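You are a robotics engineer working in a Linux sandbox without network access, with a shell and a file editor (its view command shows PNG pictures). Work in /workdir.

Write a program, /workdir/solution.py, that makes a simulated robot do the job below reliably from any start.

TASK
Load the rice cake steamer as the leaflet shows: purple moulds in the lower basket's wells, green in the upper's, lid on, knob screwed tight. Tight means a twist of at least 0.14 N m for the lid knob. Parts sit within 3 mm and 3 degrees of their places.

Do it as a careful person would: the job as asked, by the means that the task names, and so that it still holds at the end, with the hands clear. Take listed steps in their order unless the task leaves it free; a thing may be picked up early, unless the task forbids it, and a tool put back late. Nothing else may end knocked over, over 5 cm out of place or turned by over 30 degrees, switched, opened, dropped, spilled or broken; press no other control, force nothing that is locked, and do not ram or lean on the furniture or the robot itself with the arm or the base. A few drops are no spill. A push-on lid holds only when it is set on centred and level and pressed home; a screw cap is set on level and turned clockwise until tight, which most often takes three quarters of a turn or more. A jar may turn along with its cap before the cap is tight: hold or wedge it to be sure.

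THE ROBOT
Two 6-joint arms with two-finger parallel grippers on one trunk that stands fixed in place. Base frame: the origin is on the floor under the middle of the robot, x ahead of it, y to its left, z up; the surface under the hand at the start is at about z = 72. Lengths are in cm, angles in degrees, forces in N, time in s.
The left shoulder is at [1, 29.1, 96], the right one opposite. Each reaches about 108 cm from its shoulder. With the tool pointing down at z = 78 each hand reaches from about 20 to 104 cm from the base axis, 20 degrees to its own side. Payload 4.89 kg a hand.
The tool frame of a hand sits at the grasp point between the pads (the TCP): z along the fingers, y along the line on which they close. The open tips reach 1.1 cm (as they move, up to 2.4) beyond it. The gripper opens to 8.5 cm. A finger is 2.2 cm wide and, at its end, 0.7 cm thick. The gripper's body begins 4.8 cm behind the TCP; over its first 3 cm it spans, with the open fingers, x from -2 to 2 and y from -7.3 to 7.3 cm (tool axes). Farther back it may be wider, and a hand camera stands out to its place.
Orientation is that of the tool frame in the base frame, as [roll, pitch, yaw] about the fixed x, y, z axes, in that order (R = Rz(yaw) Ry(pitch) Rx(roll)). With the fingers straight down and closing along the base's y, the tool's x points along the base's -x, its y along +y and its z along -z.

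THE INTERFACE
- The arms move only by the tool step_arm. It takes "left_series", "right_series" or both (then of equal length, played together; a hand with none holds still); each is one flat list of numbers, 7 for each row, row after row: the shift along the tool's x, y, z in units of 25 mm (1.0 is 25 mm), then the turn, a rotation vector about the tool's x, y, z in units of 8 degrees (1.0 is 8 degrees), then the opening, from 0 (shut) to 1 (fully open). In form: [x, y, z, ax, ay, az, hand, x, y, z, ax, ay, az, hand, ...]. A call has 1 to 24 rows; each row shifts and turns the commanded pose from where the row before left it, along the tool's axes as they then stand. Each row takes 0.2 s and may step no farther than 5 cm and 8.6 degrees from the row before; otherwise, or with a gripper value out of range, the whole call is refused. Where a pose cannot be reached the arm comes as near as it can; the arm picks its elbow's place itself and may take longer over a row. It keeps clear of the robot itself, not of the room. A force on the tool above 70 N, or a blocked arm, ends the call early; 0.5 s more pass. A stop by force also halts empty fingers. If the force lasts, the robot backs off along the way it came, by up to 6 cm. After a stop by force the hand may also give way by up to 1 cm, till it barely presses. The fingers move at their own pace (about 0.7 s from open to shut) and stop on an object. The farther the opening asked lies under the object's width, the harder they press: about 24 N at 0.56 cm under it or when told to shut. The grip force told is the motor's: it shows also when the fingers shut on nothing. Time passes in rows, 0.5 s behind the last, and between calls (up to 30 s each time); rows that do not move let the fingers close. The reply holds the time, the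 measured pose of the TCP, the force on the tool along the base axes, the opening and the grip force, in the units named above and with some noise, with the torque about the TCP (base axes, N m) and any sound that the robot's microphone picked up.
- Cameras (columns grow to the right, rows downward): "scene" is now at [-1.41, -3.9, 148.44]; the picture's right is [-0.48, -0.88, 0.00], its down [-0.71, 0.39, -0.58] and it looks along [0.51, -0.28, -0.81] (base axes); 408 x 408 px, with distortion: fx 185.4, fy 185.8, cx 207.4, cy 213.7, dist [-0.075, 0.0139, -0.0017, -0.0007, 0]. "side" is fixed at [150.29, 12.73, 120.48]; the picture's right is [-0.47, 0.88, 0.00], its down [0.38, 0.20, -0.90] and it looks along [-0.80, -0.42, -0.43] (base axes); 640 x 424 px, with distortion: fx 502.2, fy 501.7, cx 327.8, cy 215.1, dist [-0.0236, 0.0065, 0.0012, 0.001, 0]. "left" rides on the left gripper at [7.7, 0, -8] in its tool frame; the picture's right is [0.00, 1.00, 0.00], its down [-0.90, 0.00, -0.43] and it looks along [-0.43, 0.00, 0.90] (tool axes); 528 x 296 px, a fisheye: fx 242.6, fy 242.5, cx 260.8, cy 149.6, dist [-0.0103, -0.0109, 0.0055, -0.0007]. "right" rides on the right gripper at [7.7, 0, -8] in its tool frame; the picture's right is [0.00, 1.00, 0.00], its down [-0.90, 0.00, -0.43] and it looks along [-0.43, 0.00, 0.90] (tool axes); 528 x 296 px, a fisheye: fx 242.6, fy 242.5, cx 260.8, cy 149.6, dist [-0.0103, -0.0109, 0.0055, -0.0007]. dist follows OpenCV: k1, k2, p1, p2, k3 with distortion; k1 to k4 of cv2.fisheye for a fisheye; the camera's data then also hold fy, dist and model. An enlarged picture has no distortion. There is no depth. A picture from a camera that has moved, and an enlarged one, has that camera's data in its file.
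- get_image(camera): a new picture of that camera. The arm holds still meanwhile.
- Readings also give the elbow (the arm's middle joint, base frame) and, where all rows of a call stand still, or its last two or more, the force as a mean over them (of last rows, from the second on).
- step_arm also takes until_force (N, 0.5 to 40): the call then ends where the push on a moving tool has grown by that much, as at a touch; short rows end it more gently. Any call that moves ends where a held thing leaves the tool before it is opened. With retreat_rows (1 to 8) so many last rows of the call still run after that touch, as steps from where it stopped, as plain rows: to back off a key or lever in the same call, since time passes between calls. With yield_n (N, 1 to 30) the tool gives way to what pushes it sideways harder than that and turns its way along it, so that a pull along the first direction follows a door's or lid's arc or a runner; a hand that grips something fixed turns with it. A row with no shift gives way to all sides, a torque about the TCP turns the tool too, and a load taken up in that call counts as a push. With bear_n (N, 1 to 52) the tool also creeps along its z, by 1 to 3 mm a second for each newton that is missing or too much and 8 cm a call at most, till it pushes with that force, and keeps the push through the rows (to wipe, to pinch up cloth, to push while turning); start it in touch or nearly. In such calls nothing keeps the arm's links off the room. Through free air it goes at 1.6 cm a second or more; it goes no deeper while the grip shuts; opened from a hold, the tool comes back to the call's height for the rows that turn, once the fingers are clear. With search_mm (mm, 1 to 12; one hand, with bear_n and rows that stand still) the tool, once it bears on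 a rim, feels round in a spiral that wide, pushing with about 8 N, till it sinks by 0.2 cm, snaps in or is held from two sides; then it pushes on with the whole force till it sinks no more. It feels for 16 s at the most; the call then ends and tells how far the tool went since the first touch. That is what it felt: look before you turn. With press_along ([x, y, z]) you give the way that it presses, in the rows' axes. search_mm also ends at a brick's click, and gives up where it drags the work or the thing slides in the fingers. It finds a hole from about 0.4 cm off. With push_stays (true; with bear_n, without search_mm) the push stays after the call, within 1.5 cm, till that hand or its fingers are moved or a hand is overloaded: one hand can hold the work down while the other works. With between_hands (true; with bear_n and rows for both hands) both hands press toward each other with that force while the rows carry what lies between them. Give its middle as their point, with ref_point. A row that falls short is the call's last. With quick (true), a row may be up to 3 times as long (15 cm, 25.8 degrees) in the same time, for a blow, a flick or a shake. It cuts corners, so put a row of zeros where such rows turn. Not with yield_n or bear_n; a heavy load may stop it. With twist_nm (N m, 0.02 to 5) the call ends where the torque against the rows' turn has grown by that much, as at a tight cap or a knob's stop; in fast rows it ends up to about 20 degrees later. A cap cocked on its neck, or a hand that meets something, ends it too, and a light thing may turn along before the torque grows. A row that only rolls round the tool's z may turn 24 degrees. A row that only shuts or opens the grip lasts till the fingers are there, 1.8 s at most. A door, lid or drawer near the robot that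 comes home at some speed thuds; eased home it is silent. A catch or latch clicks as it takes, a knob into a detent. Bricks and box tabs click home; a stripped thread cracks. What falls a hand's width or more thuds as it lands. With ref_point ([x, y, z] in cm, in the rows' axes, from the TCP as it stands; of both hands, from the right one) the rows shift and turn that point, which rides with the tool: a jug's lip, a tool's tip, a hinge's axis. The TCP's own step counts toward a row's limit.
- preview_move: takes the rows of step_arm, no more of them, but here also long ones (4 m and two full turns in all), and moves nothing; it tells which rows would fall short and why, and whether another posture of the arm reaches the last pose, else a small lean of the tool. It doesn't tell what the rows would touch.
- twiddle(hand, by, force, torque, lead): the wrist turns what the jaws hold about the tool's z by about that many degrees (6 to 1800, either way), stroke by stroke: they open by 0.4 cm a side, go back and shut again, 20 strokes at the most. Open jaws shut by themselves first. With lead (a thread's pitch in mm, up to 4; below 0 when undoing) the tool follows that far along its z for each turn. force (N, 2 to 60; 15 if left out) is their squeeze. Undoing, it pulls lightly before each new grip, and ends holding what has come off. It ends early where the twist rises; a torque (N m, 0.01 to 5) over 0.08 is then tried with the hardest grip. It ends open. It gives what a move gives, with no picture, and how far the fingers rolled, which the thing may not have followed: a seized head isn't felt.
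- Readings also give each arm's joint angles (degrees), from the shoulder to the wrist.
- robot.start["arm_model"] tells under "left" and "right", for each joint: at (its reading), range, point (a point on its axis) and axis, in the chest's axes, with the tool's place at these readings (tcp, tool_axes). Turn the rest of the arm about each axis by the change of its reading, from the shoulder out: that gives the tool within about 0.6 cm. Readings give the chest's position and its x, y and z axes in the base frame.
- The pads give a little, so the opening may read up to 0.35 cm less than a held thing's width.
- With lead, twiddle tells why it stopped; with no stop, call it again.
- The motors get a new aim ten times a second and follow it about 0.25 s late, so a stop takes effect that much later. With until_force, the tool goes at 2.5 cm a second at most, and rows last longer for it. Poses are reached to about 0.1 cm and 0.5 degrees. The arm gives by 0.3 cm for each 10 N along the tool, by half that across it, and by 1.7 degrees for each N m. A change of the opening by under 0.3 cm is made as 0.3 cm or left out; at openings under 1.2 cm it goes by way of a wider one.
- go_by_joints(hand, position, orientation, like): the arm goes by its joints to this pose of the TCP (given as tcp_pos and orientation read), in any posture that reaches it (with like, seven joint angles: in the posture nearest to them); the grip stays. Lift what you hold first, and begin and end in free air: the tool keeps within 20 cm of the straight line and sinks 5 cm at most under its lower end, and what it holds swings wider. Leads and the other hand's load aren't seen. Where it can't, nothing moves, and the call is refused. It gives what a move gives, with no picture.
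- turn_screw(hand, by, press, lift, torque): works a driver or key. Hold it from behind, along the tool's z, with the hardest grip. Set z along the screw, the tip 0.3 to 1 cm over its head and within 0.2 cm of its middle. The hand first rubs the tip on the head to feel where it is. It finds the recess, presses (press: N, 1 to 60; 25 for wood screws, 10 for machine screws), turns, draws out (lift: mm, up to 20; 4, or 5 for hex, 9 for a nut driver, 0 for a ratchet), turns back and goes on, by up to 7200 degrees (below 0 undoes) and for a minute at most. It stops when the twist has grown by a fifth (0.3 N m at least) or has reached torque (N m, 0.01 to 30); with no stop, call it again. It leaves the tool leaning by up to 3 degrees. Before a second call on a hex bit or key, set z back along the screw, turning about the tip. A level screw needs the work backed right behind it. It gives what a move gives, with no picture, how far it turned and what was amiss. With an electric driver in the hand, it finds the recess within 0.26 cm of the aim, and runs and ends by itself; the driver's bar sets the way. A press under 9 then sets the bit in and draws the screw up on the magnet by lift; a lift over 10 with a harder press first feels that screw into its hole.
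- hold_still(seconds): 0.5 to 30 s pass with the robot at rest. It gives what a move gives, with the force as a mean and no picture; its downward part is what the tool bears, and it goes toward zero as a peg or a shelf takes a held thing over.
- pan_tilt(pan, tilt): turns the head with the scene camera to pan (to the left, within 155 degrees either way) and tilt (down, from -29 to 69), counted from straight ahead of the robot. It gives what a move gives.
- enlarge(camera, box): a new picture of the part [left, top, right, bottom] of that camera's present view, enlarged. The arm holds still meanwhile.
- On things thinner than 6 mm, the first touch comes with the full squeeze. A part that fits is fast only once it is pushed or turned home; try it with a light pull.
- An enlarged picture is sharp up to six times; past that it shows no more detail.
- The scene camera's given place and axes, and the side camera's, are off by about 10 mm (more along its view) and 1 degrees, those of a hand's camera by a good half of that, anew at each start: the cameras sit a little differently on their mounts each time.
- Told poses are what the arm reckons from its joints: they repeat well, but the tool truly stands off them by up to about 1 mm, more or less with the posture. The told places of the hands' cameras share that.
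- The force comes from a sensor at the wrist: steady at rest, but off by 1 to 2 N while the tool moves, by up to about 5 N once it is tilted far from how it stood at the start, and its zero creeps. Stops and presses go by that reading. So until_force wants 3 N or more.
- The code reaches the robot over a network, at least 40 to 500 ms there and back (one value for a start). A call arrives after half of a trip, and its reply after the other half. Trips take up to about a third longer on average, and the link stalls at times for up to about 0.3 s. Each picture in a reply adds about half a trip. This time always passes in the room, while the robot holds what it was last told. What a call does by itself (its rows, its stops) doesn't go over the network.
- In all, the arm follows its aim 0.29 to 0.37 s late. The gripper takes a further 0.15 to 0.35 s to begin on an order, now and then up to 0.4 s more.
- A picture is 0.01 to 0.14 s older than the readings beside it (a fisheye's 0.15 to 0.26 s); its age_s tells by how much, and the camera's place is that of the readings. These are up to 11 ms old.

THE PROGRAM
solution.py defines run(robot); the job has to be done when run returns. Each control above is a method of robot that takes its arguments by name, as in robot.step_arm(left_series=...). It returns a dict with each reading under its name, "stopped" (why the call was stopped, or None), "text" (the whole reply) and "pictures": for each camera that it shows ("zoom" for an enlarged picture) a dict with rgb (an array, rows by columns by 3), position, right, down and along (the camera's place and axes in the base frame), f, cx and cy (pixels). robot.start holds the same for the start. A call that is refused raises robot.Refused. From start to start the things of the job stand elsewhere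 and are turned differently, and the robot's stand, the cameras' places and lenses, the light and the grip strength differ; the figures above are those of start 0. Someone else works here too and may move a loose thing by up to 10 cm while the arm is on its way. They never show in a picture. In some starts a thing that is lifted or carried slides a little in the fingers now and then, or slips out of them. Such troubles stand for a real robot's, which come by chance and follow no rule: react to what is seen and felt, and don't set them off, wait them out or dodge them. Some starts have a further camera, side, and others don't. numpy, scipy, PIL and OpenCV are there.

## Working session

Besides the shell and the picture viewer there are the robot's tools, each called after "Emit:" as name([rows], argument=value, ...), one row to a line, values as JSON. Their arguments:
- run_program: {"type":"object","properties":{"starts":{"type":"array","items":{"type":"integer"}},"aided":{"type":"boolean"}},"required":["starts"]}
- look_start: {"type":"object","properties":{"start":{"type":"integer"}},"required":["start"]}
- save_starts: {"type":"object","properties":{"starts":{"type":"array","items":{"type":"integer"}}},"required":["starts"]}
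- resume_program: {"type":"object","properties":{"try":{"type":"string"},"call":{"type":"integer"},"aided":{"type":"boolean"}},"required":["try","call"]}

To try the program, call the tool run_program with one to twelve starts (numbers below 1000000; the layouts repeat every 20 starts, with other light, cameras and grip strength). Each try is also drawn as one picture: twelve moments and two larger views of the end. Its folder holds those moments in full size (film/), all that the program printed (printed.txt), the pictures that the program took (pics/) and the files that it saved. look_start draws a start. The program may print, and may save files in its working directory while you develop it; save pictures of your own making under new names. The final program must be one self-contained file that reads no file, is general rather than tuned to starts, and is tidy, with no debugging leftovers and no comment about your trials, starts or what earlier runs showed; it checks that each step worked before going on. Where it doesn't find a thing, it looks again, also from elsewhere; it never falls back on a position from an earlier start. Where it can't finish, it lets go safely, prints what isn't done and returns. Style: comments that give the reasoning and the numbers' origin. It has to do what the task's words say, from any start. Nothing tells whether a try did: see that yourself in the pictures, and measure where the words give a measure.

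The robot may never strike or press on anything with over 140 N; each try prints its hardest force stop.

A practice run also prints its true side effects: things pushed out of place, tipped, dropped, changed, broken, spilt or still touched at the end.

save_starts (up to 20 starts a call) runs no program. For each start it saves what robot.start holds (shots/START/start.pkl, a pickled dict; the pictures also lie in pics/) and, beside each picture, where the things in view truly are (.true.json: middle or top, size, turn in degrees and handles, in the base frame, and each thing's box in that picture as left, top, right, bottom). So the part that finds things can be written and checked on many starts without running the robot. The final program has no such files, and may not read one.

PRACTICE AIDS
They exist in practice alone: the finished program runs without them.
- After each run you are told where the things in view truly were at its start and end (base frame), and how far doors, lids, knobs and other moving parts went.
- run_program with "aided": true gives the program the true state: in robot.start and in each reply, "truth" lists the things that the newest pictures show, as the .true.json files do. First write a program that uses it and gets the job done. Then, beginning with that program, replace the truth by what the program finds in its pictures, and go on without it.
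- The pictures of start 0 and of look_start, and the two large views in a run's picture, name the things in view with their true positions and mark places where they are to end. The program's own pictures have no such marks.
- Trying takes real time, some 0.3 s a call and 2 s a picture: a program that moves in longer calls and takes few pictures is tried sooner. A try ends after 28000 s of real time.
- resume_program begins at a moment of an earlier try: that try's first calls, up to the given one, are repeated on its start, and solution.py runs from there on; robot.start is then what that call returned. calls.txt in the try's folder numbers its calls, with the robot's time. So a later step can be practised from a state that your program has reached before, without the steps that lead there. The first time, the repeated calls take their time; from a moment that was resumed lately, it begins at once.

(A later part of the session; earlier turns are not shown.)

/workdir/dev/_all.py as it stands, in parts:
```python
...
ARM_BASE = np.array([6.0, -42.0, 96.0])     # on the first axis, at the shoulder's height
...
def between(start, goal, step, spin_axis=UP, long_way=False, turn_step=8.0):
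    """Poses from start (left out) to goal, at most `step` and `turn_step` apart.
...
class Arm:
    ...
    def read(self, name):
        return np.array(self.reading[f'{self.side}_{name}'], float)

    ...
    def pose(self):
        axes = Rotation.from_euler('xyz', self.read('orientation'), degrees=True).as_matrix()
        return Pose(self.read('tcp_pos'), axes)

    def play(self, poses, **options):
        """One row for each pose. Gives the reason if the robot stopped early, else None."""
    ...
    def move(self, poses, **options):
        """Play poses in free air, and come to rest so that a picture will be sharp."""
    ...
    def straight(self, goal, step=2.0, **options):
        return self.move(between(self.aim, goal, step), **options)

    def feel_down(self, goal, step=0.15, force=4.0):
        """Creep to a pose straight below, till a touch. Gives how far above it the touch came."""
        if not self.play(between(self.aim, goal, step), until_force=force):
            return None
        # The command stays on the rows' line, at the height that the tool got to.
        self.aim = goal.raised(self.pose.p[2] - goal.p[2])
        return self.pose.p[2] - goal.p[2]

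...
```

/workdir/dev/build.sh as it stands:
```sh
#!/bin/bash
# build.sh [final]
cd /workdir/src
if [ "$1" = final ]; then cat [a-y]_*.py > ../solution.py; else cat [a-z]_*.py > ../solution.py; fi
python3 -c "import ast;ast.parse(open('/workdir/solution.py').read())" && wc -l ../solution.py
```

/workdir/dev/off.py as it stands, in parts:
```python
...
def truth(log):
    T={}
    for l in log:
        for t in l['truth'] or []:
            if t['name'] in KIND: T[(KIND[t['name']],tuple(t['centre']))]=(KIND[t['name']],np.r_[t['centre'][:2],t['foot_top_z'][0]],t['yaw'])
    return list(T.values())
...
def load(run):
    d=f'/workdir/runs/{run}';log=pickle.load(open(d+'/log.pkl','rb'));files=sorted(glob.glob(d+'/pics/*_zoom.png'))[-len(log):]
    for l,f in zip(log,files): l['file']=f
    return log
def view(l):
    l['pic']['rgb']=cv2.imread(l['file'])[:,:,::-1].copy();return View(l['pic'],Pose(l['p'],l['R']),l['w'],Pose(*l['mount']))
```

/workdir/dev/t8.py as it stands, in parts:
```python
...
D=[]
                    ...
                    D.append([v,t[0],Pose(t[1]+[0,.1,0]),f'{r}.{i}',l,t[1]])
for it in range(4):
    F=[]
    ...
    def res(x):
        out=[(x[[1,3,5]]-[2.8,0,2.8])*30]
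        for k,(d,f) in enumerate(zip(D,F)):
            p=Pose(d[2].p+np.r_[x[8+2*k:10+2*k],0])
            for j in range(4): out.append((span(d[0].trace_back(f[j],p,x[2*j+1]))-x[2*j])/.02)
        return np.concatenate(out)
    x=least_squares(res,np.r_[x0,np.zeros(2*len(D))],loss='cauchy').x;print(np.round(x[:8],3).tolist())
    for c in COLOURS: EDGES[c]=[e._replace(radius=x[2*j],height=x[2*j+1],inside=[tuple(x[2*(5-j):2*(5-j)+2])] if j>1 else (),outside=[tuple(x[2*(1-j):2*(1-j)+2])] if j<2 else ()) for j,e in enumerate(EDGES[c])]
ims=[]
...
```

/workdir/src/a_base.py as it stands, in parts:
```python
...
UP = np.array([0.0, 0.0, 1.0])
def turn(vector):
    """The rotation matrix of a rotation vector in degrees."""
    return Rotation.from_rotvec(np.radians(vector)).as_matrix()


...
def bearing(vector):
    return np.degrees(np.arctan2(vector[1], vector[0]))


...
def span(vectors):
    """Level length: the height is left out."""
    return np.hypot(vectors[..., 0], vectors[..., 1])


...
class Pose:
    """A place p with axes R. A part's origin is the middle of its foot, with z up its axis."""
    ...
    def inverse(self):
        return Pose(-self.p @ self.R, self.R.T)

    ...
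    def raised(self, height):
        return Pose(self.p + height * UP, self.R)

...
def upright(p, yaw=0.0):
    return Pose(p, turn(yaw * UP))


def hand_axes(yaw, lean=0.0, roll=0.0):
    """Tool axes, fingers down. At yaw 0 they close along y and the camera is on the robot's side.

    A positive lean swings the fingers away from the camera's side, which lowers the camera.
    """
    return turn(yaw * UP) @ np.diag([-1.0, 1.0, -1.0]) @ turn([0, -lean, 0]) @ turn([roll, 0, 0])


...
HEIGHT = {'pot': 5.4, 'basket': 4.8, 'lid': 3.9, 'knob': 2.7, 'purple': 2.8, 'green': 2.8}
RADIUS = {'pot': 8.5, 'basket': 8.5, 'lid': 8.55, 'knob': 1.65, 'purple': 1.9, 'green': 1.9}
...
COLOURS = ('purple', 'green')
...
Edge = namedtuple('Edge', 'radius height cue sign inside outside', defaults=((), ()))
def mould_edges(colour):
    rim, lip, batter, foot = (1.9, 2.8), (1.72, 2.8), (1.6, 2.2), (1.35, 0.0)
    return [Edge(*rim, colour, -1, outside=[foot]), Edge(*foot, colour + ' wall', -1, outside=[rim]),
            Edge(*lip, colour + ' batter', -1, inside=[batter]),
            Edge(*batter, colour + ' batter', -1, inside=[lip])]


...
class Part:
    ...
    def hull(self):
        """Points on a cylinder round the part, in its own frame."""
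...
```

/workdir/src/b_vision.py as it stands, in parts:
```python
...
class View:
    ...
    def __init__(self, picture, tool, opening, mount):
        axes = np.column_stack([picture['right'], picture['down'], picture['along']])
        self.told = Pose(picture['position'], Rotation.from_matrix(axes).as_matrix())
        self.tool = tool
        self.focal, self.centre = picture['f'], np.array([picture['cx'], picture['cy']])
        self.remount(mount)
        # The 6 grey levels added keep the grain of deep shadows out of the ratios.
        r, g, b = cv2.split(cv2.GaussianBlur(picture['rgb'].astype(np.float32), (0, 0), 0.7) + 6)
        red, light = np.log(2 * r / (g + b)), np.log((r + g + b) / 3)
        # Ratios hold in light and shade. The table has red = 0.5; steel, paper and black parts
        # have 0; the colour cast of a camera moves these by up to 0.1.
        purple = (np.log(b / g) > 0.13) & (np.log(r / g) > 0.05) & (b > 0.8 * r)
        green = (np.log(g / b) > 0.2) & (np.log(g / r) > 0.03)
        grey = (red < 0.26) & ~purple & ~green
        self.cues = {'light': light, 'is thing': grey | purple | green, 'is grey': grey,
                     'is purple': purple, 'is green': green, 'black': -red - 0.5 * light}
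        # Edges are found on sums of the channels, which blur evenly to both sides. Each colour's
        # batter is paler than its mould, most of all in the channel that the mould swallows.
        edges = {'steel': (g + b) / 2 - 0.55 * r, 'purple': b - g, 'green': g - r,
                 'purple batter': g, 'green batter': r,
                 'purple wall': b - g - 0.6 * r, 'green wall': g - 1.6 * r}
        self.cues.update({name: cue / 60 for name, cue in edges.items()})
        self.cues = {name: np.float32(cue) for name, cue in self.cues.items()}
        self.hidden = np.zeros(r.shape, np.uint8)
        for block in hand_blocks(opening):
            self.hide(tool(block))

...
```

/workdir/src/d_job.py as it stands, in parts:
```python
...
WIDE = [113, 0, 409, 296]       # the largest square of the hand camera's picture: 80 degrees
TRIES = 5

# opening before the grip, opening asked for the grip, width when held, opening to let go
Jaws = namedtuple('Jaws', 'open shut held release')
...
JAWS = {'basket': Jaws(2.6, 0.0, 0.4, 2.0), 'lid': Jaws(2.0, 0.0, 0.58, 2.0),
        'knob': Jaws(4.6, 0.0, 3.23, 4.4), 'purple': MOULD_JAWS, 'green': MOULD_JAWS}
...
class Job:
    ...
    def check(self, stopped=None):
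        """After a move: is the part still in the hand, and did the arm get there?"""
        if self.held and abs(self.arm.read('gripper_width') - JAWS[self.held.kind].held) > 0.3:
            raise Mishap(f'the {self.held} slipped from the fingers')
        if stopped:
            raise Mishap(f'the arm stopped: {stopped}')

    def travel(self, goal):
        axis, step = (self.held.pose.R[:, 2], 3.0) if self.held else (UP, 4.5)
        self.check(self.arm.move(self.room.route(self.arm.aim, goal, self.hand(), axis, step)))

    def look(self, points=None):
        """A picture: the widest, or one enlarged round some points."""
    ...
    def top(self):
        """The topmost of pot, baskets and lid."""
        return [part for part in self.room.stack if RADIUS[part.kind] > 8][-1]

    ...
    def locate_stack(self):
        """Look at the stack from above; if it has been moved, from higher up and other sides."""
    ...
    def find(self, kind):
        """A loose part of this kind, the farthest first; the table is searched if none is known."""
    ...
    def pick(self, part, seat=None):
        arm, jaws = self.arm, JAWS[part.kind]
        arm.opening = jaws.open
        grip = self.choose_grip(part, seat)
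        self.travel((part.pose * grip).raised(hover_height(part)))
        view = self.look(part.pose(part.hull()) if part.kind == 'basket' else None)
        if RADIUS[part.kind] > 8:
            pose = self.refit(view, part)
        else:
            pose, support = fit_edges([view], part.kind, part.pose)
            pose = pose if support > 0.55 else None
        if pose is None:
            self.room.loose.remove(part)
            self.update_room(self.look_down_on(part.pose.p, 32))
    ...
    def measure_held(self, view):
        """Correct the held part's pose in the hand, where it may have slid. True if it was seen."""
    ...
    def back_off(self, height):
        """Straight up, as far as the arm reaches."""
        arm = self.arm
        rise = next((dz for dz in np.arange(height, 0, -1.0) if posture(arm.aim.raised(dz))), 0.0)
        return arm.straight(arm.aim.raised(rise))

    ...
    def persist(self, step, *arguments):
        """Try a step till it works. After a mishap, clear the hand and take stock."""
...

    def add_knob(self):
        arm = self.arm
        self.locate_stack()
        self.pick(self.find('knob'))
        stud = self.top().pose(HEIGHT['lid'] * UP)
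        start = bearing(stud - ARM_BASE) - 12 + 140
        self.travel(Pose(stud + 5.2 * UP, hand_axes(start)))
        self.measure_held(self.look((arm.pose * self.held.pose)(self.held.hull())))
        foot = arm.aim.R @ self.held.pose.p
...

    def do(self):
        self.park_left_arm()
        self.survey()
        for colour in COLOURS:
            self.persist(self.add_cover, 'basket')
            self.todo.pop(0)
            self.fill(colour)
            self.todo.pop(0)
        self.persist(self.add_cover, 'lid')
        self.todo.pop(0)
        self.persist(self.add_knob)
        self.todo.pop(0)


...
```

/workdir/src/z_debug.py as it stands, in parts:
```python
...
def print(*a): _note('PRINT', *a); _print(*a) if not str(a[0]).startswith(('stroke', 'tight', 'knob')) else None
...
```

View /workdir/m.png

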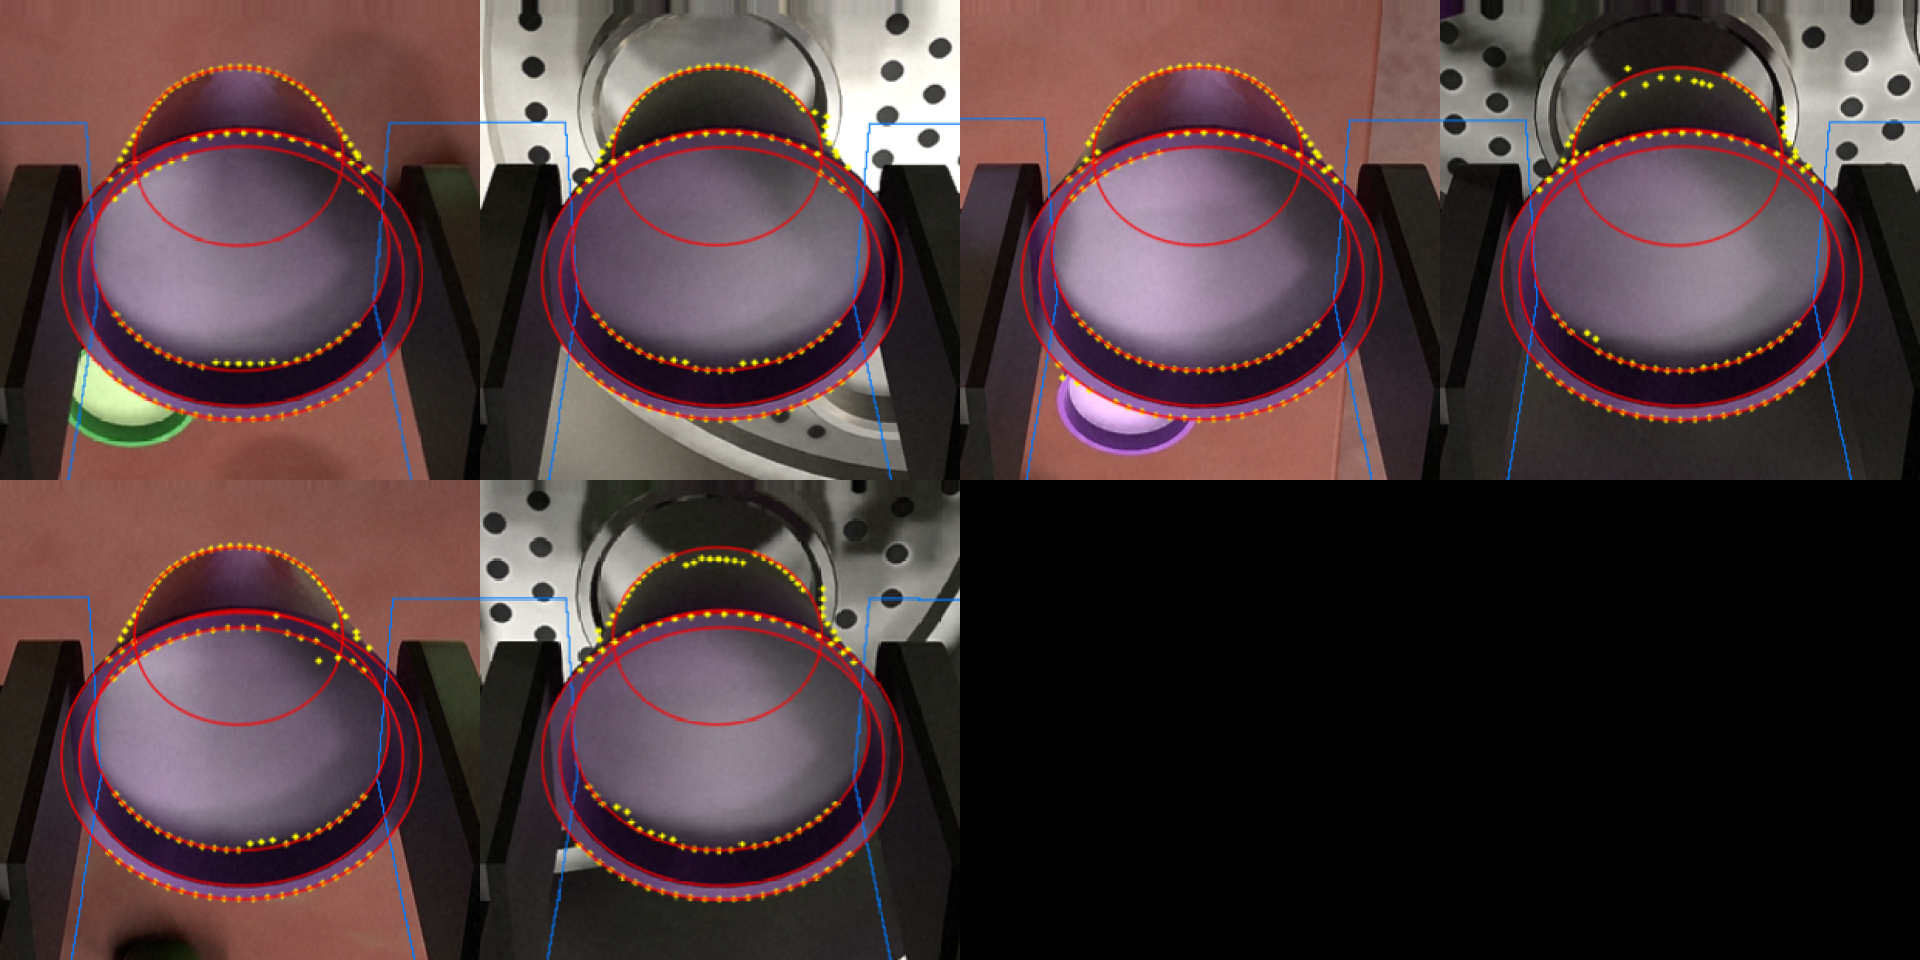

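```bash
cd /workdir/src; python3 - <<'E'
s=open('b_vision.py').read()
s=s.replace("'purple batter': g, 'green batter': r,","'purple batter': g - 0.6 * b, 'green batter': r - 0.6 * g,")
open('b_vision.py','w').write(s)
s=open('a_base.py').read()
s=s.replace("(1.9, 2.8), (1.72, 2.8), (1.6, 2.2), (1.35, 0.0)","(1.91, 2.8), (1.73, 2.8), (1.65, 2.3), (1.35, 0.25)")
s=s.replace("Edge(*rim, colour, -1, outside=[foot])","Edge(*rim, colour, -1)")
open('a_base.py','w').write(s)
E
cd ../dev; python3 - <<'E'
s=open('t8.py').read()
s=s.replace("for it in range(4):","""for run in ('011_start0','011_start3'):
    for l in load(run):
        if l['tag']=='persist/add_mould':
            v=view(l);t=min([t for t in truth([l]) if t[0] in COLOURS],key=lambda t:span(t[1]-l['p']));D.append([v,t[0],Pose(t[1]+[0,.1,0]),run+str(l['n']),l,t[1]])
for it in range(4):""")
s=s.replace("if j<2 else ()","if j==1 else ()").replace("D[:12]","D[2:10]")
open('t8.py','w').write(s)
E
python3 t8.py
```

```text
[1.931, 2.968, 1.346, 0.638, 1.746, 3.077, 1.641, 2.511]
[1.929, 2.995, 1.303, 0.561, 1.755, 3.132, 1.637, 2.54]
[1.928, 3.0, 1.29, 0.534, 1.758, 3.147, 1.636, 2.548]
005.7 purple [-0.24  0.11  0.  ] 0.78 664 37
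005.8 purple [-0.17  0.07  0.  ] 0.83 664 37
005.9 purple [-0.22  0.17  0.  ] 0.79 664 37
005.10 purple [-0.17  0.17  0.  ] 0.7 664 37
005.11 purple [-0.25  0.09  0.  ] 0.86 664 38
005.12 purple [-0.21  0.11  0.  ] 0.71 664 38
011_start038 purple [0.09 0.19 0.  ] 0.95 312 22
011_start043 purple [-0.13  0.06  0.  ] 0.93 312 24
011_start055 purple [-0.12 -0.01  0.  ] 0.99 312 23
011_start060 purple [-0.11 -0.06  0.  ] 0.94 312 23
011_start072 purple [-0.21  0.11  0.  ] 0.98 312 23
011_start077 purple [-0.21  0.07  0.  ] 0.93 312 24
011_start089 purple [-0.07 -0.06  0.  ] 0.94 312 24
011_start0101 purple [ 0.09 -0.01  0.  ] 0.98 312 23
011_start0106 purple [0.08 0.01 0.  ] 0.96 312 23
011_start0111 purple [0.08 0.02 0.  ] 1.0 312 22
011_start0116 purple [0.08 0.01 0.  ] 0.97 312 23
011_start0121 purple [ 0.09 -0.01  0.  ] 0.94 312 23
011_start338 purple [0.07 0.2  0.  ] 0.97 312 23
011_start343 purple [0.06 0.21 0.  ] 0.97 312 22
011_start348 purple [0.03 0.2  0.  ] 0.95 312 23
011_start353 purple [0.08 0.21 0.  ] 0.96 312 22
011_start358 purple [0.06 0.23 0.  ] 0.93 312 23
[1.928, 3.0, 1.288, 0.528, 1.758, 3.147, 1.636, 2.547]
```

View /workdir/m.png

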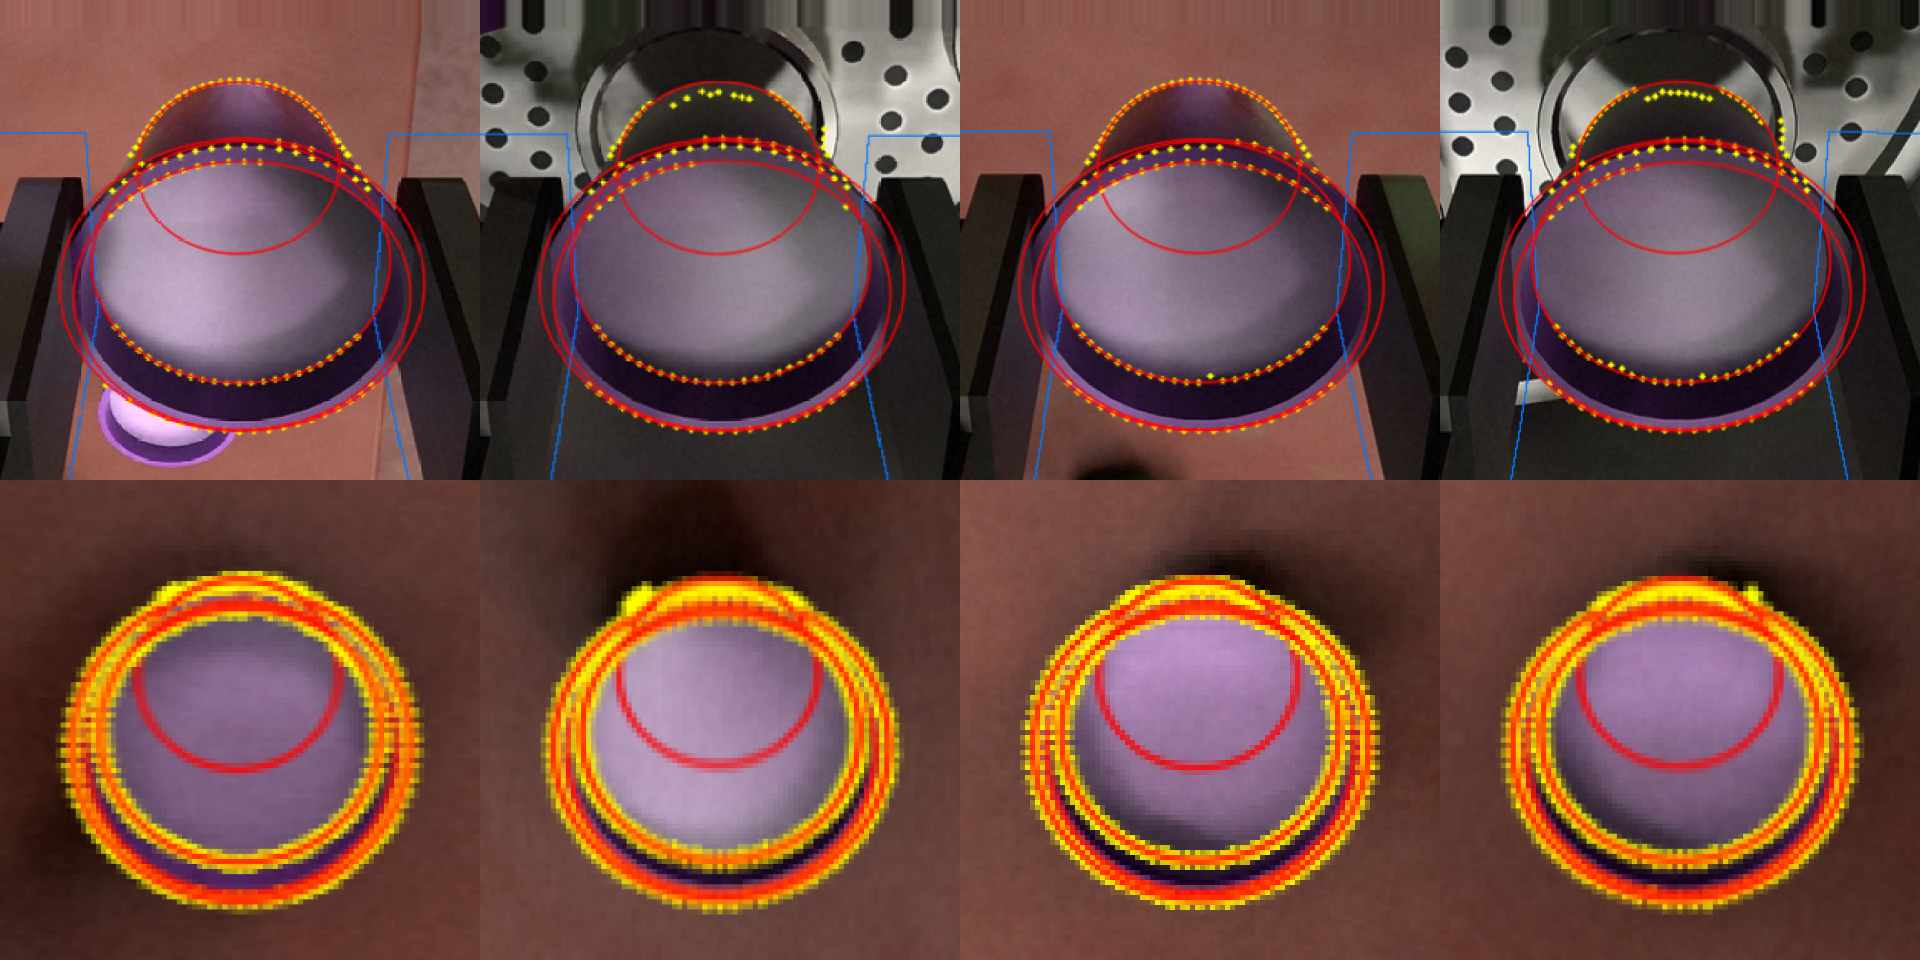

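```bash
cd /workdir/src; sed -i 's/Edge(\*rim, colour, -1)/Edge(*rim, colour, -1, outside=[foot])/' a_base.py; cd ../dev; sed -i 's/if j==1 else ()/if j<2 else ()/; s/out=\[(x\[\[1,3,5\]\]-\[2.8,0,2.8\])\*30\]/out=[(x[[1,5]]-[2.8,2.8])*30]*300/' t8.py; python3 t8.py
```

```text
[1.95, 2.8, 1.348, 0.307, 1.738, 2.801, 1.658, 2.331]
[1.95, 2.801, 1.325, 0.249, 1.738, 2.801, 1.657, 2.334]
[1.951, 2.8, 1.322, 0.241, 1.738, 2.801, 1.657, 2.336]
005.7 purple [-0.06  0.12  0.  ] 0.88 664 38
005.8 purple [0.01 0.07 0.  ] 0.86 664 38
005.9 purple [-0.04  0.17  0.  ] 0.85 664 38
005.10 purple [0.01 0.18 0.  ] 0.74 664 38
005.11 purple [-0.06  0.09  0.  ] 0.95 664 38
005.12 purple [-0.02  0.11  0.  ] 0.72 664 38
011_start038 purple [0.05 0.11 0.  ] 0.96 312 23
011_start043 purple [-0.04  0.07  0.  ] 0.91 312 24
011_start055 purple [-0.1   0.08  0.  ] 0.93 312 23
011_start060 purple [-0.11  0.02  0.  ] 0.91 312 23
011_start072 purple [-0.12  0.09  0.  ] 0.94 312 23
011_start077 purple [-0.12  0.08  0.  ] 0.9 312 24
011_start089 purple [-0.03  0.02  0.  ] 0.9 312 24
011_start0101 purple [0.03 0.05 0.  ] 0.92 312 23
011_start0106 purple [0.01 0.07 0.  ] 0.93 312 23
011_start0111 purple [0.01 0.08 0.  ] 0.96 312 23
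011_start0116 purple [0.01 0.08 0.  ] 0.93 312 23
011_start0121 purple [0.03 0.06 0.  ] 0.91 312 24
011_start338 purple [0.03 0.11 0.  ] 0.95 312 23
011_start343 purple [0.01 0.13 0.  ] 0.97 312 22
011_start348 purple [-0.01  0.12  0.  ] 0.96 312 23
011_start353 purple [0.03 0.13 0.  ] 0.96 312 23
011_start358 purple [0.01 0.15 0.  ] 0.94 312 24
[1.951, 2.801, 1.321, 0.241, 1.738, 2.801, 1.657, 2.336]
```

```bash
cd /workdir/src; python3 - <<'E'
s=open('a_base.py').read()
s=s.replace("(1.91, 2.8), (1.73, 2.8), (1.65, 2.3), (1.35, 0.25)","(1.95, 2.8), (1.74, 2.8), (1.66, 2.33), (1.32, 0.24)")
open('a_base.py','w').write(s)
s=open('d_job.py').read()
a=s.index("    def add_knob(self):");b=s.index("    def do(self):")
s=s[:a]+'''    def start_knob(self):
        """Set the knob on the stud and give it its first stroke."""
        arm = self.arm
        self.locate_stack()
        self.pick(self.find('knob'))
        stud = self.top().pose(HEIGHT['lid'] * UP)
        wound_back = hand_axes(self.stroke_start(stud))

        def seat():
            spin = bearing(wound_back[:, 1]) - bearing(self.held.pose.R.T[:, 1])
            return upright(stud, spin)

        self.travel((seat() * self.held.pose.inverse()).raised(1.5))
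        self.measure_held(self.look((arm.pose * self.held.pose)(self.held.hull())))
        tool = seat() * self.held.pose.inverse()
        self.check(arm.straight(tool.raised(0.5), 1.0))
        touch = arm.feel_down(tool.raised(-1.0))
        self.check()
        print('knob touch', touch)
        down = tuple(float(v) for v in -UP @ arm.aim.R)
        on_axis = Pose(stud).inverse() * arm.aim
        poses = [upright(stud, -angle) * on_axis for angle in np.arange(8, STROKE + 1, 8)]
        stopped = arm.play(poses, bear_n=8, twist_nm=0.1, press_along=down)
        depth = stud[2] - (arm.pose * self.held.pose).p[2]
        print('knob first', stopped, depth, arm.read('torque'), arm.read('force'))
        self.held = None
        return stud

    def stroke_start(self, stud):
        return bearing(stud - ARM_BASE) - 12 + STROKE / 2

    def add_knob(self):
        arm = self.arm
        stud = self.persist(self.start_knob)
        for stroke in range(9):
            arm.grip(JAWS['knob'].release)
            arm.move([arm.aim])
            grip = Pose(stud + 2.7 * UP, hand_axes(self.stroke_start(stud)))
            arm.move(between(arm.aim, grip, 1.0, long_way=True))
            arm.grip(0)
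            poses = [arm.aim * upright((0, 0, 0), angle) for angle in np.arange(14, STROKE + 1, 14)]
            stopped = arm.play(poses, bear_n=8, twist_nm=0.1)
            print('stroke', stroke, stopped and stopped[:40], arm.pose.p - stud, arm.read('torque'), arm.read('force'), arm.read('joint angles')[-1])
            if stopped:
                break
        for k in range(12):
            poses = [arm.aim * Pose((0, 0, 0), turn(4 * UP))] * 3
            arm.play(poses, bear_n=10)
            print('tight', arm.pose.p - stud, arm.read('torque'), arm.read('force'), arm.read('gripper_width'))
            if abs(arm.read('torque')[2]) > 0.24:
                break
        arm.grip(4.6)
        arm.aim = arm.pose
        self.back_off(12.0)

'''+s[b:]
s=s.replace("self.persist(self.add_knob)","self.add_knob()").replace("TRIES = 5\n","TRIES = 5\nSTROKE = 280.0\n")
s=s.replace("""        view = self.look(part.pose(part.hull()) if part.kind == 'basket' else None)""","""        view = self.look(part.pose(part.hull() * (1 if RADIUS[part.kind] > 8 else (3, 3, 1))))""")
open('d_job.py','w').write(s)
E
../dev/build.sh
```

```text
1366 ../solution.py
```

Emit:
run_program(starts=[0,3,5,7], aided=true)

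```text
start 0: the program ran to its end; ended at 244 s after 139 calls; force stops 0; side effects: none; picture: runs/012_start0/film.png
truly, at the start (base frame, cm): steamer pot middle [72.0, -32.7, 74.7], turned -180.0 degrees; steamer basket middle [96.0, -35.2, 74.4], turned 146.0 degrees; purple cake mould middle [84.6, -13.7, 73.4], turned 46.0 degrees; purple cake mould middle [92.3, -18.3, 73.4], turned 155.0 degrees; purple cake mould middle [61.3, -17.7, 73.4], turned -158.0 degrees; purple cake mould middle [70.8, -12.0, 73.4], turned -73.0 degrees; purple cake mould middle [54.3, -18.4, 73.4], turned -86.0 degrees; steamer basket middle [47.6, -35.7, 74.4], turned -145.0 degrees; green cake mould middle [53.9, -12.3, 73.4], turned -174.0 degrees; green cake mould middle [74.6, -20.5, 73.4], turned 90.0 degrees; green cake mould middle [29.7, -17.2, 73.4], turned 1.0 degrees; green cake mould middle [35.8, -14.7, 73.4], turned 57.0 degrees; green cake mould middle [45.4, -12.4, 73.4], turned -64.0 degrees; steamer lid middle [107.1, -18.5, 73.9], turned 176.0 degrees; lid knob middle [43.6, -53.0, 73.4], turned 131.0 degrees; steamer leaflet middle [73.2, -54.2, 85.3], turned 180.0 degrees
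truly, at the end (base frame, cm): steamer pot middle [72.0, -32.7, 74.7], turned -180.0 degrees; steamer basket middle [72.1, -32.7, 79.1], turned 180.0 degrees; purple cake mould middle [76.6, -34.1, 78.5], turned 146.0 degrees; purple cake mould middle [72.1, -37.4, 78.5], turned 175.0 degrees; purple cake mould middle [69.5, -29.0, 78.5], turned 103.0 degrees; purple cake mould middle [74.9, -28.9, 78.5], turned -14.0 degrees; purple cake mould middle [67.8, -34.1, 78.5], turned -26.0 degrees; steamer basket middle [72.1, -32.8, 83.2], turned 180.0 degrees; green cake mould middle [53.9, -12.3, 73.4], turned -174.0 degrees; green cake mould middle [74.6, -20.5, 73.4], turned 90.0 degrees; green cake mould middle [29.7, -17.2, 73.4], turned 1.0 degrees; green cake mould middle [35.8, -14.7, 73.4], turned 57.0 degrees; green cake mould middle [45.4, -12.4, 73.4], turned -64.0 degrees; steamer lid middle [107.1, -18.5, 73.9], turned 176.0 degrees; lid knob middle [43.6, -53.0, 73.4], turned 131.0 degrees; steamer leaflet middle [73.2, -54.2, 85.3], turned 180.0 degrees
Trying again: the fingers met something above the green mould
Trying again: the fingers met something above the green mould
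Trying again: the fingers met something above the green mould
Trying again: the fingers met something above the green mould
Trying again: the fingers met something above the green mould
Stopped: it went wrong too often. Not done: the green moulds, the lid, the knob.

start 3: the program ran to its end; ended at 412 s after 210 calls; force stops 0; side effects: none; picture: runs/012_start3/film.png
truly, at the start (base frame, cm): steamer pot middle [72.0, -32.7, 74.7], turned -180.0 degrees; steamer basket middle [95.2, -35.9, 74.4], turned 142.0 degrees; purple cake mould middle [87.8, -12.6, 73.4], turned -118.0 degrees; purple cake mould middle [90.0, -18.9, 73.4], turned 180.0 degrees; purple cake mould middle [59.0, -11.8, 73.4], turned -173.0 degrees; purple cake mould middle [67.1, -11.7, 73.4], turned 172.0 degrees; purple cake mould middle [72.7, -19.3, 73.4], turned 172.0 degrees; steamer basket middle [47.7, -35.5, 74.4], turned -147.0 degrees; green cake mould middle [39.3, -13.9, 73.4], turned 130.0 degrees; green cake mould middle [55.1, -18.2, 73.4], turned -47.0 degrees; green cake mould middle [30.0, -22.8, 73.4], turned -15.0 degrees; green cake mould middle [30.7, -33.1, 73.4], turned 175.0 degrees; green cake mould middle [74.7, -11.4, 73.4], turned 165.0 degrees; steamer lid middle [108.7, -17.7, 73.9], turned 178.0 degrees; lid knob middle [45.8, -14.9, 73.4], turned -131.0 degrees; steamer leaflet middle [77.7, -54.7, 85.3], turned -180.0 degrees
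truly, at the end (base frame, cm): steamer pot middle [72.0, -32.7, 74.7], turned -180.0 degrees; steamer basket middle [72.1, -32.8, 79.1], turned -180.0 degrees; purple cake mould middle [76.6, -34.2, 78.5], turned -18.0 degrees; purple cake mould middle [72.1, -37.4, 78.5], turned -160.0 degrees; purple cake mould middle [67.8, -34.2, 78.5], turned -113.0 degrees; purple cake mould middle [69.4, -29.0, 78.5], turned -108.0 degrees; purple cake mould middle [74.8, -29.0, 78.5], turned 132.0 degrees; steamer basket middle [72.1, -32.8, 83.2], turned 180.0 degrees; green cake mould middle [74.9, -29.0, 82.6], turned -170.0 degrees; green cake mould middle [76.5, -34.2, 82.6], turned 25.0 degrees; green cake mould middle [69.4, -29.0, 82.6], turned -115.0 degrees; green cake mould middle [67.8, -34.2, 82.6], turned -125.0 degrees; green cake mould middle [72.2, -37.4, 82.6], turned 115.0 degrees; steamer lid middle [108.7, -17.7, 73.9], turned 178.0 degrees; lid knob middle [45.8, -14.9, 73.4], turned -131.0 degrees; folded blue t-shirt middle [134.7, -27.5, 74.0], turned -179.0 degrees
Trying again: something has come close to the lid
Trying again: the lid was not felt where it was seen
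Trying again: the lid was not felt where it was seen
Trying again: the lid was not felt where it was seen
Trying again: the lid was not felt where it was seen
Stopped: it went wrong too often. Not done: the lid, the knob.

start 5: the program ran to its end; ended at 632 s after 252 calls; force stops 0; side effects: none; picture: runs/012_start5/film.png
truly, at the start (base frame, cm): steamer pot middle [72.0, -32.7, 74.7], turned -180.0 degrees; steamer basket middle [96.8, -35.6, 74.4], turned 142.0 degrees; purple cake mould middle [78.9, -18.2, 73.4], turned -84.0 degrees; purple cake mould middle [89.4, -13.5, 73.4], turned -162.0 degrees; purple cake mould middle [56.5, -12.5, 73.4], turned 155.0 degrees; purple cake mould middle [64.3, -17.7, 73.4], turned -121.0 degrees; purple cake mould middle [71.7, -12.0, 73.4], turned -63.0 degrees; steamer basket middle [48.5, -35.9, 74.4], turned -142.0 degrees; green cake mould middle [40.2, -17.2, 73.4], turned 98.0 degrees; green cake mould middle [40.1, -8.2, 73.4], turned -75.0 degrees; green cake mould middle [49.6, -11.3, 73.4], turned 1.0 degrees; green cake mould middle [31.2, -18.4, 73.4], turned -69.0 degrees; green cake mould middle [47.9, -17.3, 73.4], turned -160.0 degrees; steamer lid middle [107.3, -18.1, 73.9], turned 176.0 degrees; lid knob middle [31.3, -39.3, 73.4], turned -170.0 degrees; steamer leaflet middle [72.5, -54.4, 85.3], turned -180.0 degrees
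truly, at the end (base frame, cm): steamer pot middle [72.1, -32.7, 74.7], turned 180.0 degrees; steamer basket middle [72.1, -32.8, 79.1], turned 180.0 degrees; purple cake mould middle [76.6, -34.2, 78.5], turned 16.0 degrees; purple cake mould middle [72.1, -37.4, 78.5], turned -142.0 degrees; purple cake mould middle [67.7, -34.2, 78.5], turned -145.0 degrees; purple cake mould middle [69.5, -29.1, 78.5], turned -43.0 degrees; purple cake mould middle [74.9, -29.0, 78.5], turned -3.0 degrees; steamer basket middle [72.1, -32.8, 83.2], turned 179.0 degrees; green cake mould middle [69.5, -29.1, 82.6], turned 175.0 degrees; green cake mould middle [74.9, -29.0, 82.6], turned -16.0 degrees; green cake mould middle [72.1, -37.4, 82.6], turned -20.0 degrees; green cake mould middle [67.6, -34.1, 82.6], turned -9.0 degrees; green cake mould middle [76.6, -34.3, 82.6], turned 90.0 degrees; steamer lid middle [72.1, -32.8, 86.8], turned 171.0 degrees; lid knob middle [72.1, -32.8, 89.1], turned 98.0 degrees; steamer leaflet middle [72.5, -54.4, 85.3], turned -180.0 degrees
Trying again: something has come close to the lid
The steamer is loaded and closed.

start 7: the program ran to its end; ended at 350 s after 189 calls; force stops 0; side effects: none; picture: runs/012_start7/film.png
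truly, at the start (base frame, cm): steamer pot middle [72.0, -32.7, 74.7], turned -180.0 degrees; steamer basket middle [96.6, -35.6, 74.4], turned 148.0 degrees; purple cake mould middle [86.2, -18.1, 73.4], turned 166.0 degrees; purple cake mould middle [76.0, -11.1, 73.4], turned -61.0 degrees; purple cake mould middle [67.5, -13.6, 73.4], turned -123.0 degrees; purple cake mould middle [76.4, -19.9, 73.4], turned -121.0 degrees; purple cake mould middle [57.6, -15.9, 73.4], turned -132.0 degrees; steamer basket middle [48.5, -35.9, 74.4], turned -142.0 degrees; green cake mould middle [36.6, -10.4, 73.4], turned -49.0 degrees; green cake mould middle [30.5, -42.1, 73.4], turned -156.0 degrees; green cake mould middle [43.7, -14.2, 73.4], turned -117.0 degrees; green cake mould middle [29.1, -10.6, 73.4], turned -126.0 degrees; green cake mould middle [49.9, -13.0, 73.4], turned 177.0 degrees; steamer lid middle [105.6, -18.5, 73.9], turned -180.0 degrees; lid knob middle [29.9, -34.4, 73.4], turned 0.0 degrees; steamer leaflet middle [72.0, -53.8, 85.3], turned -180.0 degrees
truly, at the end (base frame, cm): steamer pot middle [72.0, -32.7, 74.7], turned -180.0 degrees; steamer basket middle [72.1, -32.8, 79.1], turned -180.0 degrees; purple cake mould middle [72.1, -37.4, 78.5], turned -174.0 degrees; purple cake mould middle [76.6, -34.2, 78.5], turned 39.0 degrees; purple cake mould middle [69.4, -29.1, 78.5], turned -63.0 degrees; purple cake mould middle [74.8, -29.1, 78.5], turned -141.0 degrees; purple cake mould middle [67.7, -34.2, 78.5], turned -72.0 degrees; steamer basket middle [72.0, -32.7, 83.2], turned 180.0 degrees; green cake mould middle [74.8, -28.9, 82.6], turned 10.0 degrees; green cake mould middle [30.5, -42.1, 73.4], turned -156.0 degrees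; green cake mould middle [76.5, -34.1, 82.6], turned -47.0 degrees; green cake mould middle [69.4, -29.0, 82.6], turned 133.0 degrees; green cake mould middle [72.0, -37.3, 82.6], turned 127.0 degrees; steamer lid middle [105.6, -18.5, 73.9], turned -180.0 degrees; lid knob middle [29.9, -34.4, 73.4], turned 0.0 degrees; steamer leaflet middle [72.0, -53.8, 85.3], turned -180.0 degrees
Trying again: something has come close to the green mould
Trying again: the fingers missed the green mould
Trying again: the fingers missed the green mould
Trying again: the fingers missed the green mould
Trying again: the fingers missed the green mould
Stopped: it went wrong too often. Not done: the green moulds, the lid, the knob.
```

```bash
cd /workdir/runs; tail -8 012_start0/notes.txt; tail -14 012_start3/notes.txt; tail -9 012_start7/notes.txt; tail -32 012_start5/notes.txt; grep -h held 012_start[03]/notes.txt | cut -c1-100 | head -14; tail -12 012_start0/calls.txt | cut -c1-250
```

```text
[110 t201] lowered True [-0.01 -0.06 -0.05] [ 0.6  1.  -1.6]
[114 t205] refit basket err [ 0.03  0.13 -0.06] tilt 0.0/0 yaw -0.4
[118 t214] PRINT Trying again: the fingers met something above the green mould
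[123 t221] PRINT Trying again: the fingers met something above the green mould
[128 t228] PRINT Trying again: the fingers met something above the green mould
[133 t235] PRINT Trying again: the fingers met something above the green mould
[138 t243] PRINT Trying again: the fingers met something above the green mould
[139 t244] PRINT Stopped: it went wrong too often. Not done: the green moulds, the lid, the knob.
[181 t352] PRINT Trying again: something has come close to the lid
[184 t357] refit basket err [-0.    0.06 -0.05] tilt 0.0/0 yaw 0.2
[186 t361] refit lid err [0.01 0.11 0.  ] tilt 0.0/0
[188 t366] PRINT Trying again: the lid was not felt where it was seen
[191 t372] refit basket err [-0.04  0.08 -0.05] tilt 0.0/0 yaw 0.1
[193 t376] refit lid err [0.02 0.09 0.  ] tilt 0.0/0
[195 t381] PRINT Trying again: the lid was not felt where it was seen
[198 t386] refit basket err [-0.05  0.1  -0.05] tilt 0.0/0 yaw 0.2
[200 t390] refit lid err [0.   0.08 0.  ] tilt 0.0/0
[202 t396] PRINT Trying again: the lid was not felt where it was seen
[205 t401] refit basket err [-0.06  0.08 -0.05] tilt 0.0/0 yaw 0.2
[207 t405] refit lid err [0.05 0.11 0.  ] tilt 0.0/0
[209 t410] PRINT Trying again: the lid was not felt where it was seen
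[210 t412] PRINT Stopped: it went wrong too often. Not done: the lid, the knob.
[158 t302] held green True [ 0.13 -0.03  4.05] 0.5 err [-0.08  0.06 -0.01] tilt 0.3/0
[158 t302] refit basket err [0.01 0.09 0.09] tilt 0.0/0 yaw 0.4
[160 t307] lowered True [ 0.03 -0.02 -0.08] [-0.8  0.   1. ]
[164 t314] PRINT Trying again: something has come close to the green mould
[170 t323] PRINT Trying again: the fingers missed the green mould
[176 t331] PRINT Trying again: the fingers missed the green mould
[182 t340] PRINT Trying again: the fingers missed the green mould
[188 t348] PRINT Trying again: the fingers missed the green mould
[189 t350] PRINT Stopped: it went wrong too often. Not done: the green moulds, the lid, the knob.
[160 t378] refit basket err [-0.    0.11  0.02] tilt 0.0/0 yaw -0.2
[162 t384] lowered True [ 0.    0.03 -0.  ] [ 0.1  0.  -0.2]
[170 t401] picked green [ 31.2  -18.4   72.02] err [ 0.   -0.    0.02] tilt 0.0/0 [0.   0.   3.91] 0.1 3.8
[173 t412] held green True [ 0.1  -0.05  3.93] 0.4 err [0.12 0.09 0.04] tilt 0.5/0
[173 t412] refit basket err [-0.    0.07  0.02] tilt 0.0/0 yaw -0.2
[175 t419] lowered True [0.07 0.16 0.01] [-0.3  0.1  0.7]
[179 t426] refit basket err [-0.01  0.06  0.02] tilt 0.0/0 yaw -0.3
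[181 t429] refit basket err [-0.02  0.06  0.02] tilt 0.0/0 yaw -0.3
[183 t433] refit lid err [0.1  0.09 0.07] tilt 0.0/0
[183 t433] PRINT Trying again: something has come close to the lid
[186 t440] refit basket err [-0.02  0.07  0.02] tilt 0.0/0 yaw -0.3
[188 t444] refit lid err [0.13 0.12 0.07] tilt 0.0/0
[193 t456] picked lid [107.43 -17.98  72.02] err [0.13 0.12 0.07] tilt 0.0/0 [-2.89  0.    4.82] 36.0 0.55
[195 t461] held lid True [-2.91  0.    4.83] 36.1 err [ 0.03 -0.    0.  ] tilt 0.1/0
[197 t467] lowered True [ 0.05  0.06 -0.02] [-0.5 -0.8  0.5]
[201 t474] refit lid err [0.02 0.02 0.07] tilt 0.0/0
[203 t476] refit lid err [-0.    0.03  0.07] tilt 0.0/0
[209 t490] picked knob [ 31.29 -39.26  72.02] err [-0.01  0.04 -0.03] tilt 0.0/0 [0.27 0.   3.62] 6.0 3.25
[212 t501] held knob True [ 0.41 -0.    3.5 ] 7.8 err [ 0.14 -0.04  0.1 ] tilt 1.8/0
[214 t506] PRINT knob touch 0.9443676949493778
[216 t516] PRINT knob first None 0.6356098637991039 [0.07 0.11 0.01] [-0.6  0.5  7.7]
[222 t537] PRINT stroke 0 None [0.12 0.02 2.1 ] [0.07 0.08 0.03] [ 1.4 -1.6  7.9] 140.3
[228 t559] PRINT stroke 1 None [ 0.05 -0.    2.04] [0.03 0.04 0.01] [-1.3 -0.3  6.3] 140.3
[234 t580] PRINT stroke 2 None [ 0.09 -0.    2.  ] [0.08 0.09 0.03] [-1.4 -0.7  6.4] 140.4
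[240 t602] PRINT stroke 3 None [ 0.08 -0.03  2.34] [0.05 0.09 0.03] [-1.6 -0.5  7.9] 140.1
[246 t620] STOP stopped in row 5 (right hand): the torque grew by the amount asked; the commanded pose is now the measured one [] [72.06, -32.74, 91.12] 3.25
[246 t620] PRINT stroke 4 stopped in row 5 (right hand): the torqu [0.06 0.03 2.3 ] [ 0.08  0.04 -0.06] [ 0.2 -0.8  0.6] -96.0
[247 t622] PRINT tight [0.09 0.03 2.29] [0.08 0.15 0.18] [-1.9 -1.1 10.6] 3.25
[248 t623] PRINT tight [0.09 0.03 2.29] [0.07 0.08 0.21] [-2.  -0.9 10.5] 3.25
[249 t625] PRINT tight [0.12 0.04 2.29] [0.12 0.15 0.23] [-1.  -1.  10.4] 3.25
[250 t627] PRINT tight [0.15 0.06 2.29] [0.04 0.07 0.25] [-1.  -0.8  8.4] 3.25
[252 t632] PRINT The steamer is loaded and closed.
[30 t63] held basket True [-0.01  8.21  4.41] 0.4 err [-0.04  0.13 -0.03] tilt 0.5/1 yaw -0.2
[44 t85] held purple True [ 0.11 -0.04  4.03] 0.4 err [-0.03  0.22 -0.14] tilt 0.4/0
[56 t107] held purple True [ 0.05 -0.01  3.93] 2.9 err [-0.16  0.13 -0.01] tilt 3.1/1
[68 t128] held purple True [ 0.08 -0.04  3.93] 0.2 err [-0.05  0.   -0.12] tilt 0.6/0
[80 t149] held purple True [0.16 0.02 4.07] 0.5 err [-0.07  0.12 -0.09] tilt 0.2/0
[92 t170] held purple True [ 0.09 -0.    3.98] 0.0 err [-0.09  0.05 -0.1 ] tilt 0.2/0
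[108 t196] held basket True [ 0.01 -8.23  4.55] 0.7 err [-0.01  0.1  -0.13] tilt 0.8/1 yaw 0.4
[30 t66] held basket True [-0.05  8.21  4.53] 0.6 err [-0.04  0.11 -0.16] tilt 0.6/1 yaw -0.2
[44 t91] held purple True [0.03 0.02 4.17] 0.5 err [ 0.08  0.12 -0.15] tilt 0.6/0
[56 t114] held purple True [0.03 0.04 3.95] 3.7 err [-0.11  0.11 -0.1 ] tilt 3.5/0
[68 t137] held purple True [0.02 0.02 4.03] 0.4 err [ 0.04  0.03 -0.18] tilt 0.2/0
[80 t159] held purple True [0.03 0.03 3.99] 0.4 err [-0.05  0.14 -0.19] tilt 0.2/0
[92 t182] held purple True [0.03 0.02 4.01] 0.3 err [-0.12  0.03 -0.19] tilt 0.2/0
[108 t208] held basket True [-0.    8.23  4.46] 0.6 err [-0.01  0.01 -0.19] tilt 0.7/1 yaw -0.4
128 228.0 s step_arm
129 229.7 s step_arm
130 231.2 s step_arm
131 231.3 s enlarge
132 232.7 s step_arm
133 235.2 s step_arm
134 236.9 s step_arm
135 238.4 s step_arm
136 238.5 s enlarge
137 240.1 s step_arm
138 242.6 s step_arm
139 244.2 s step_arm
```

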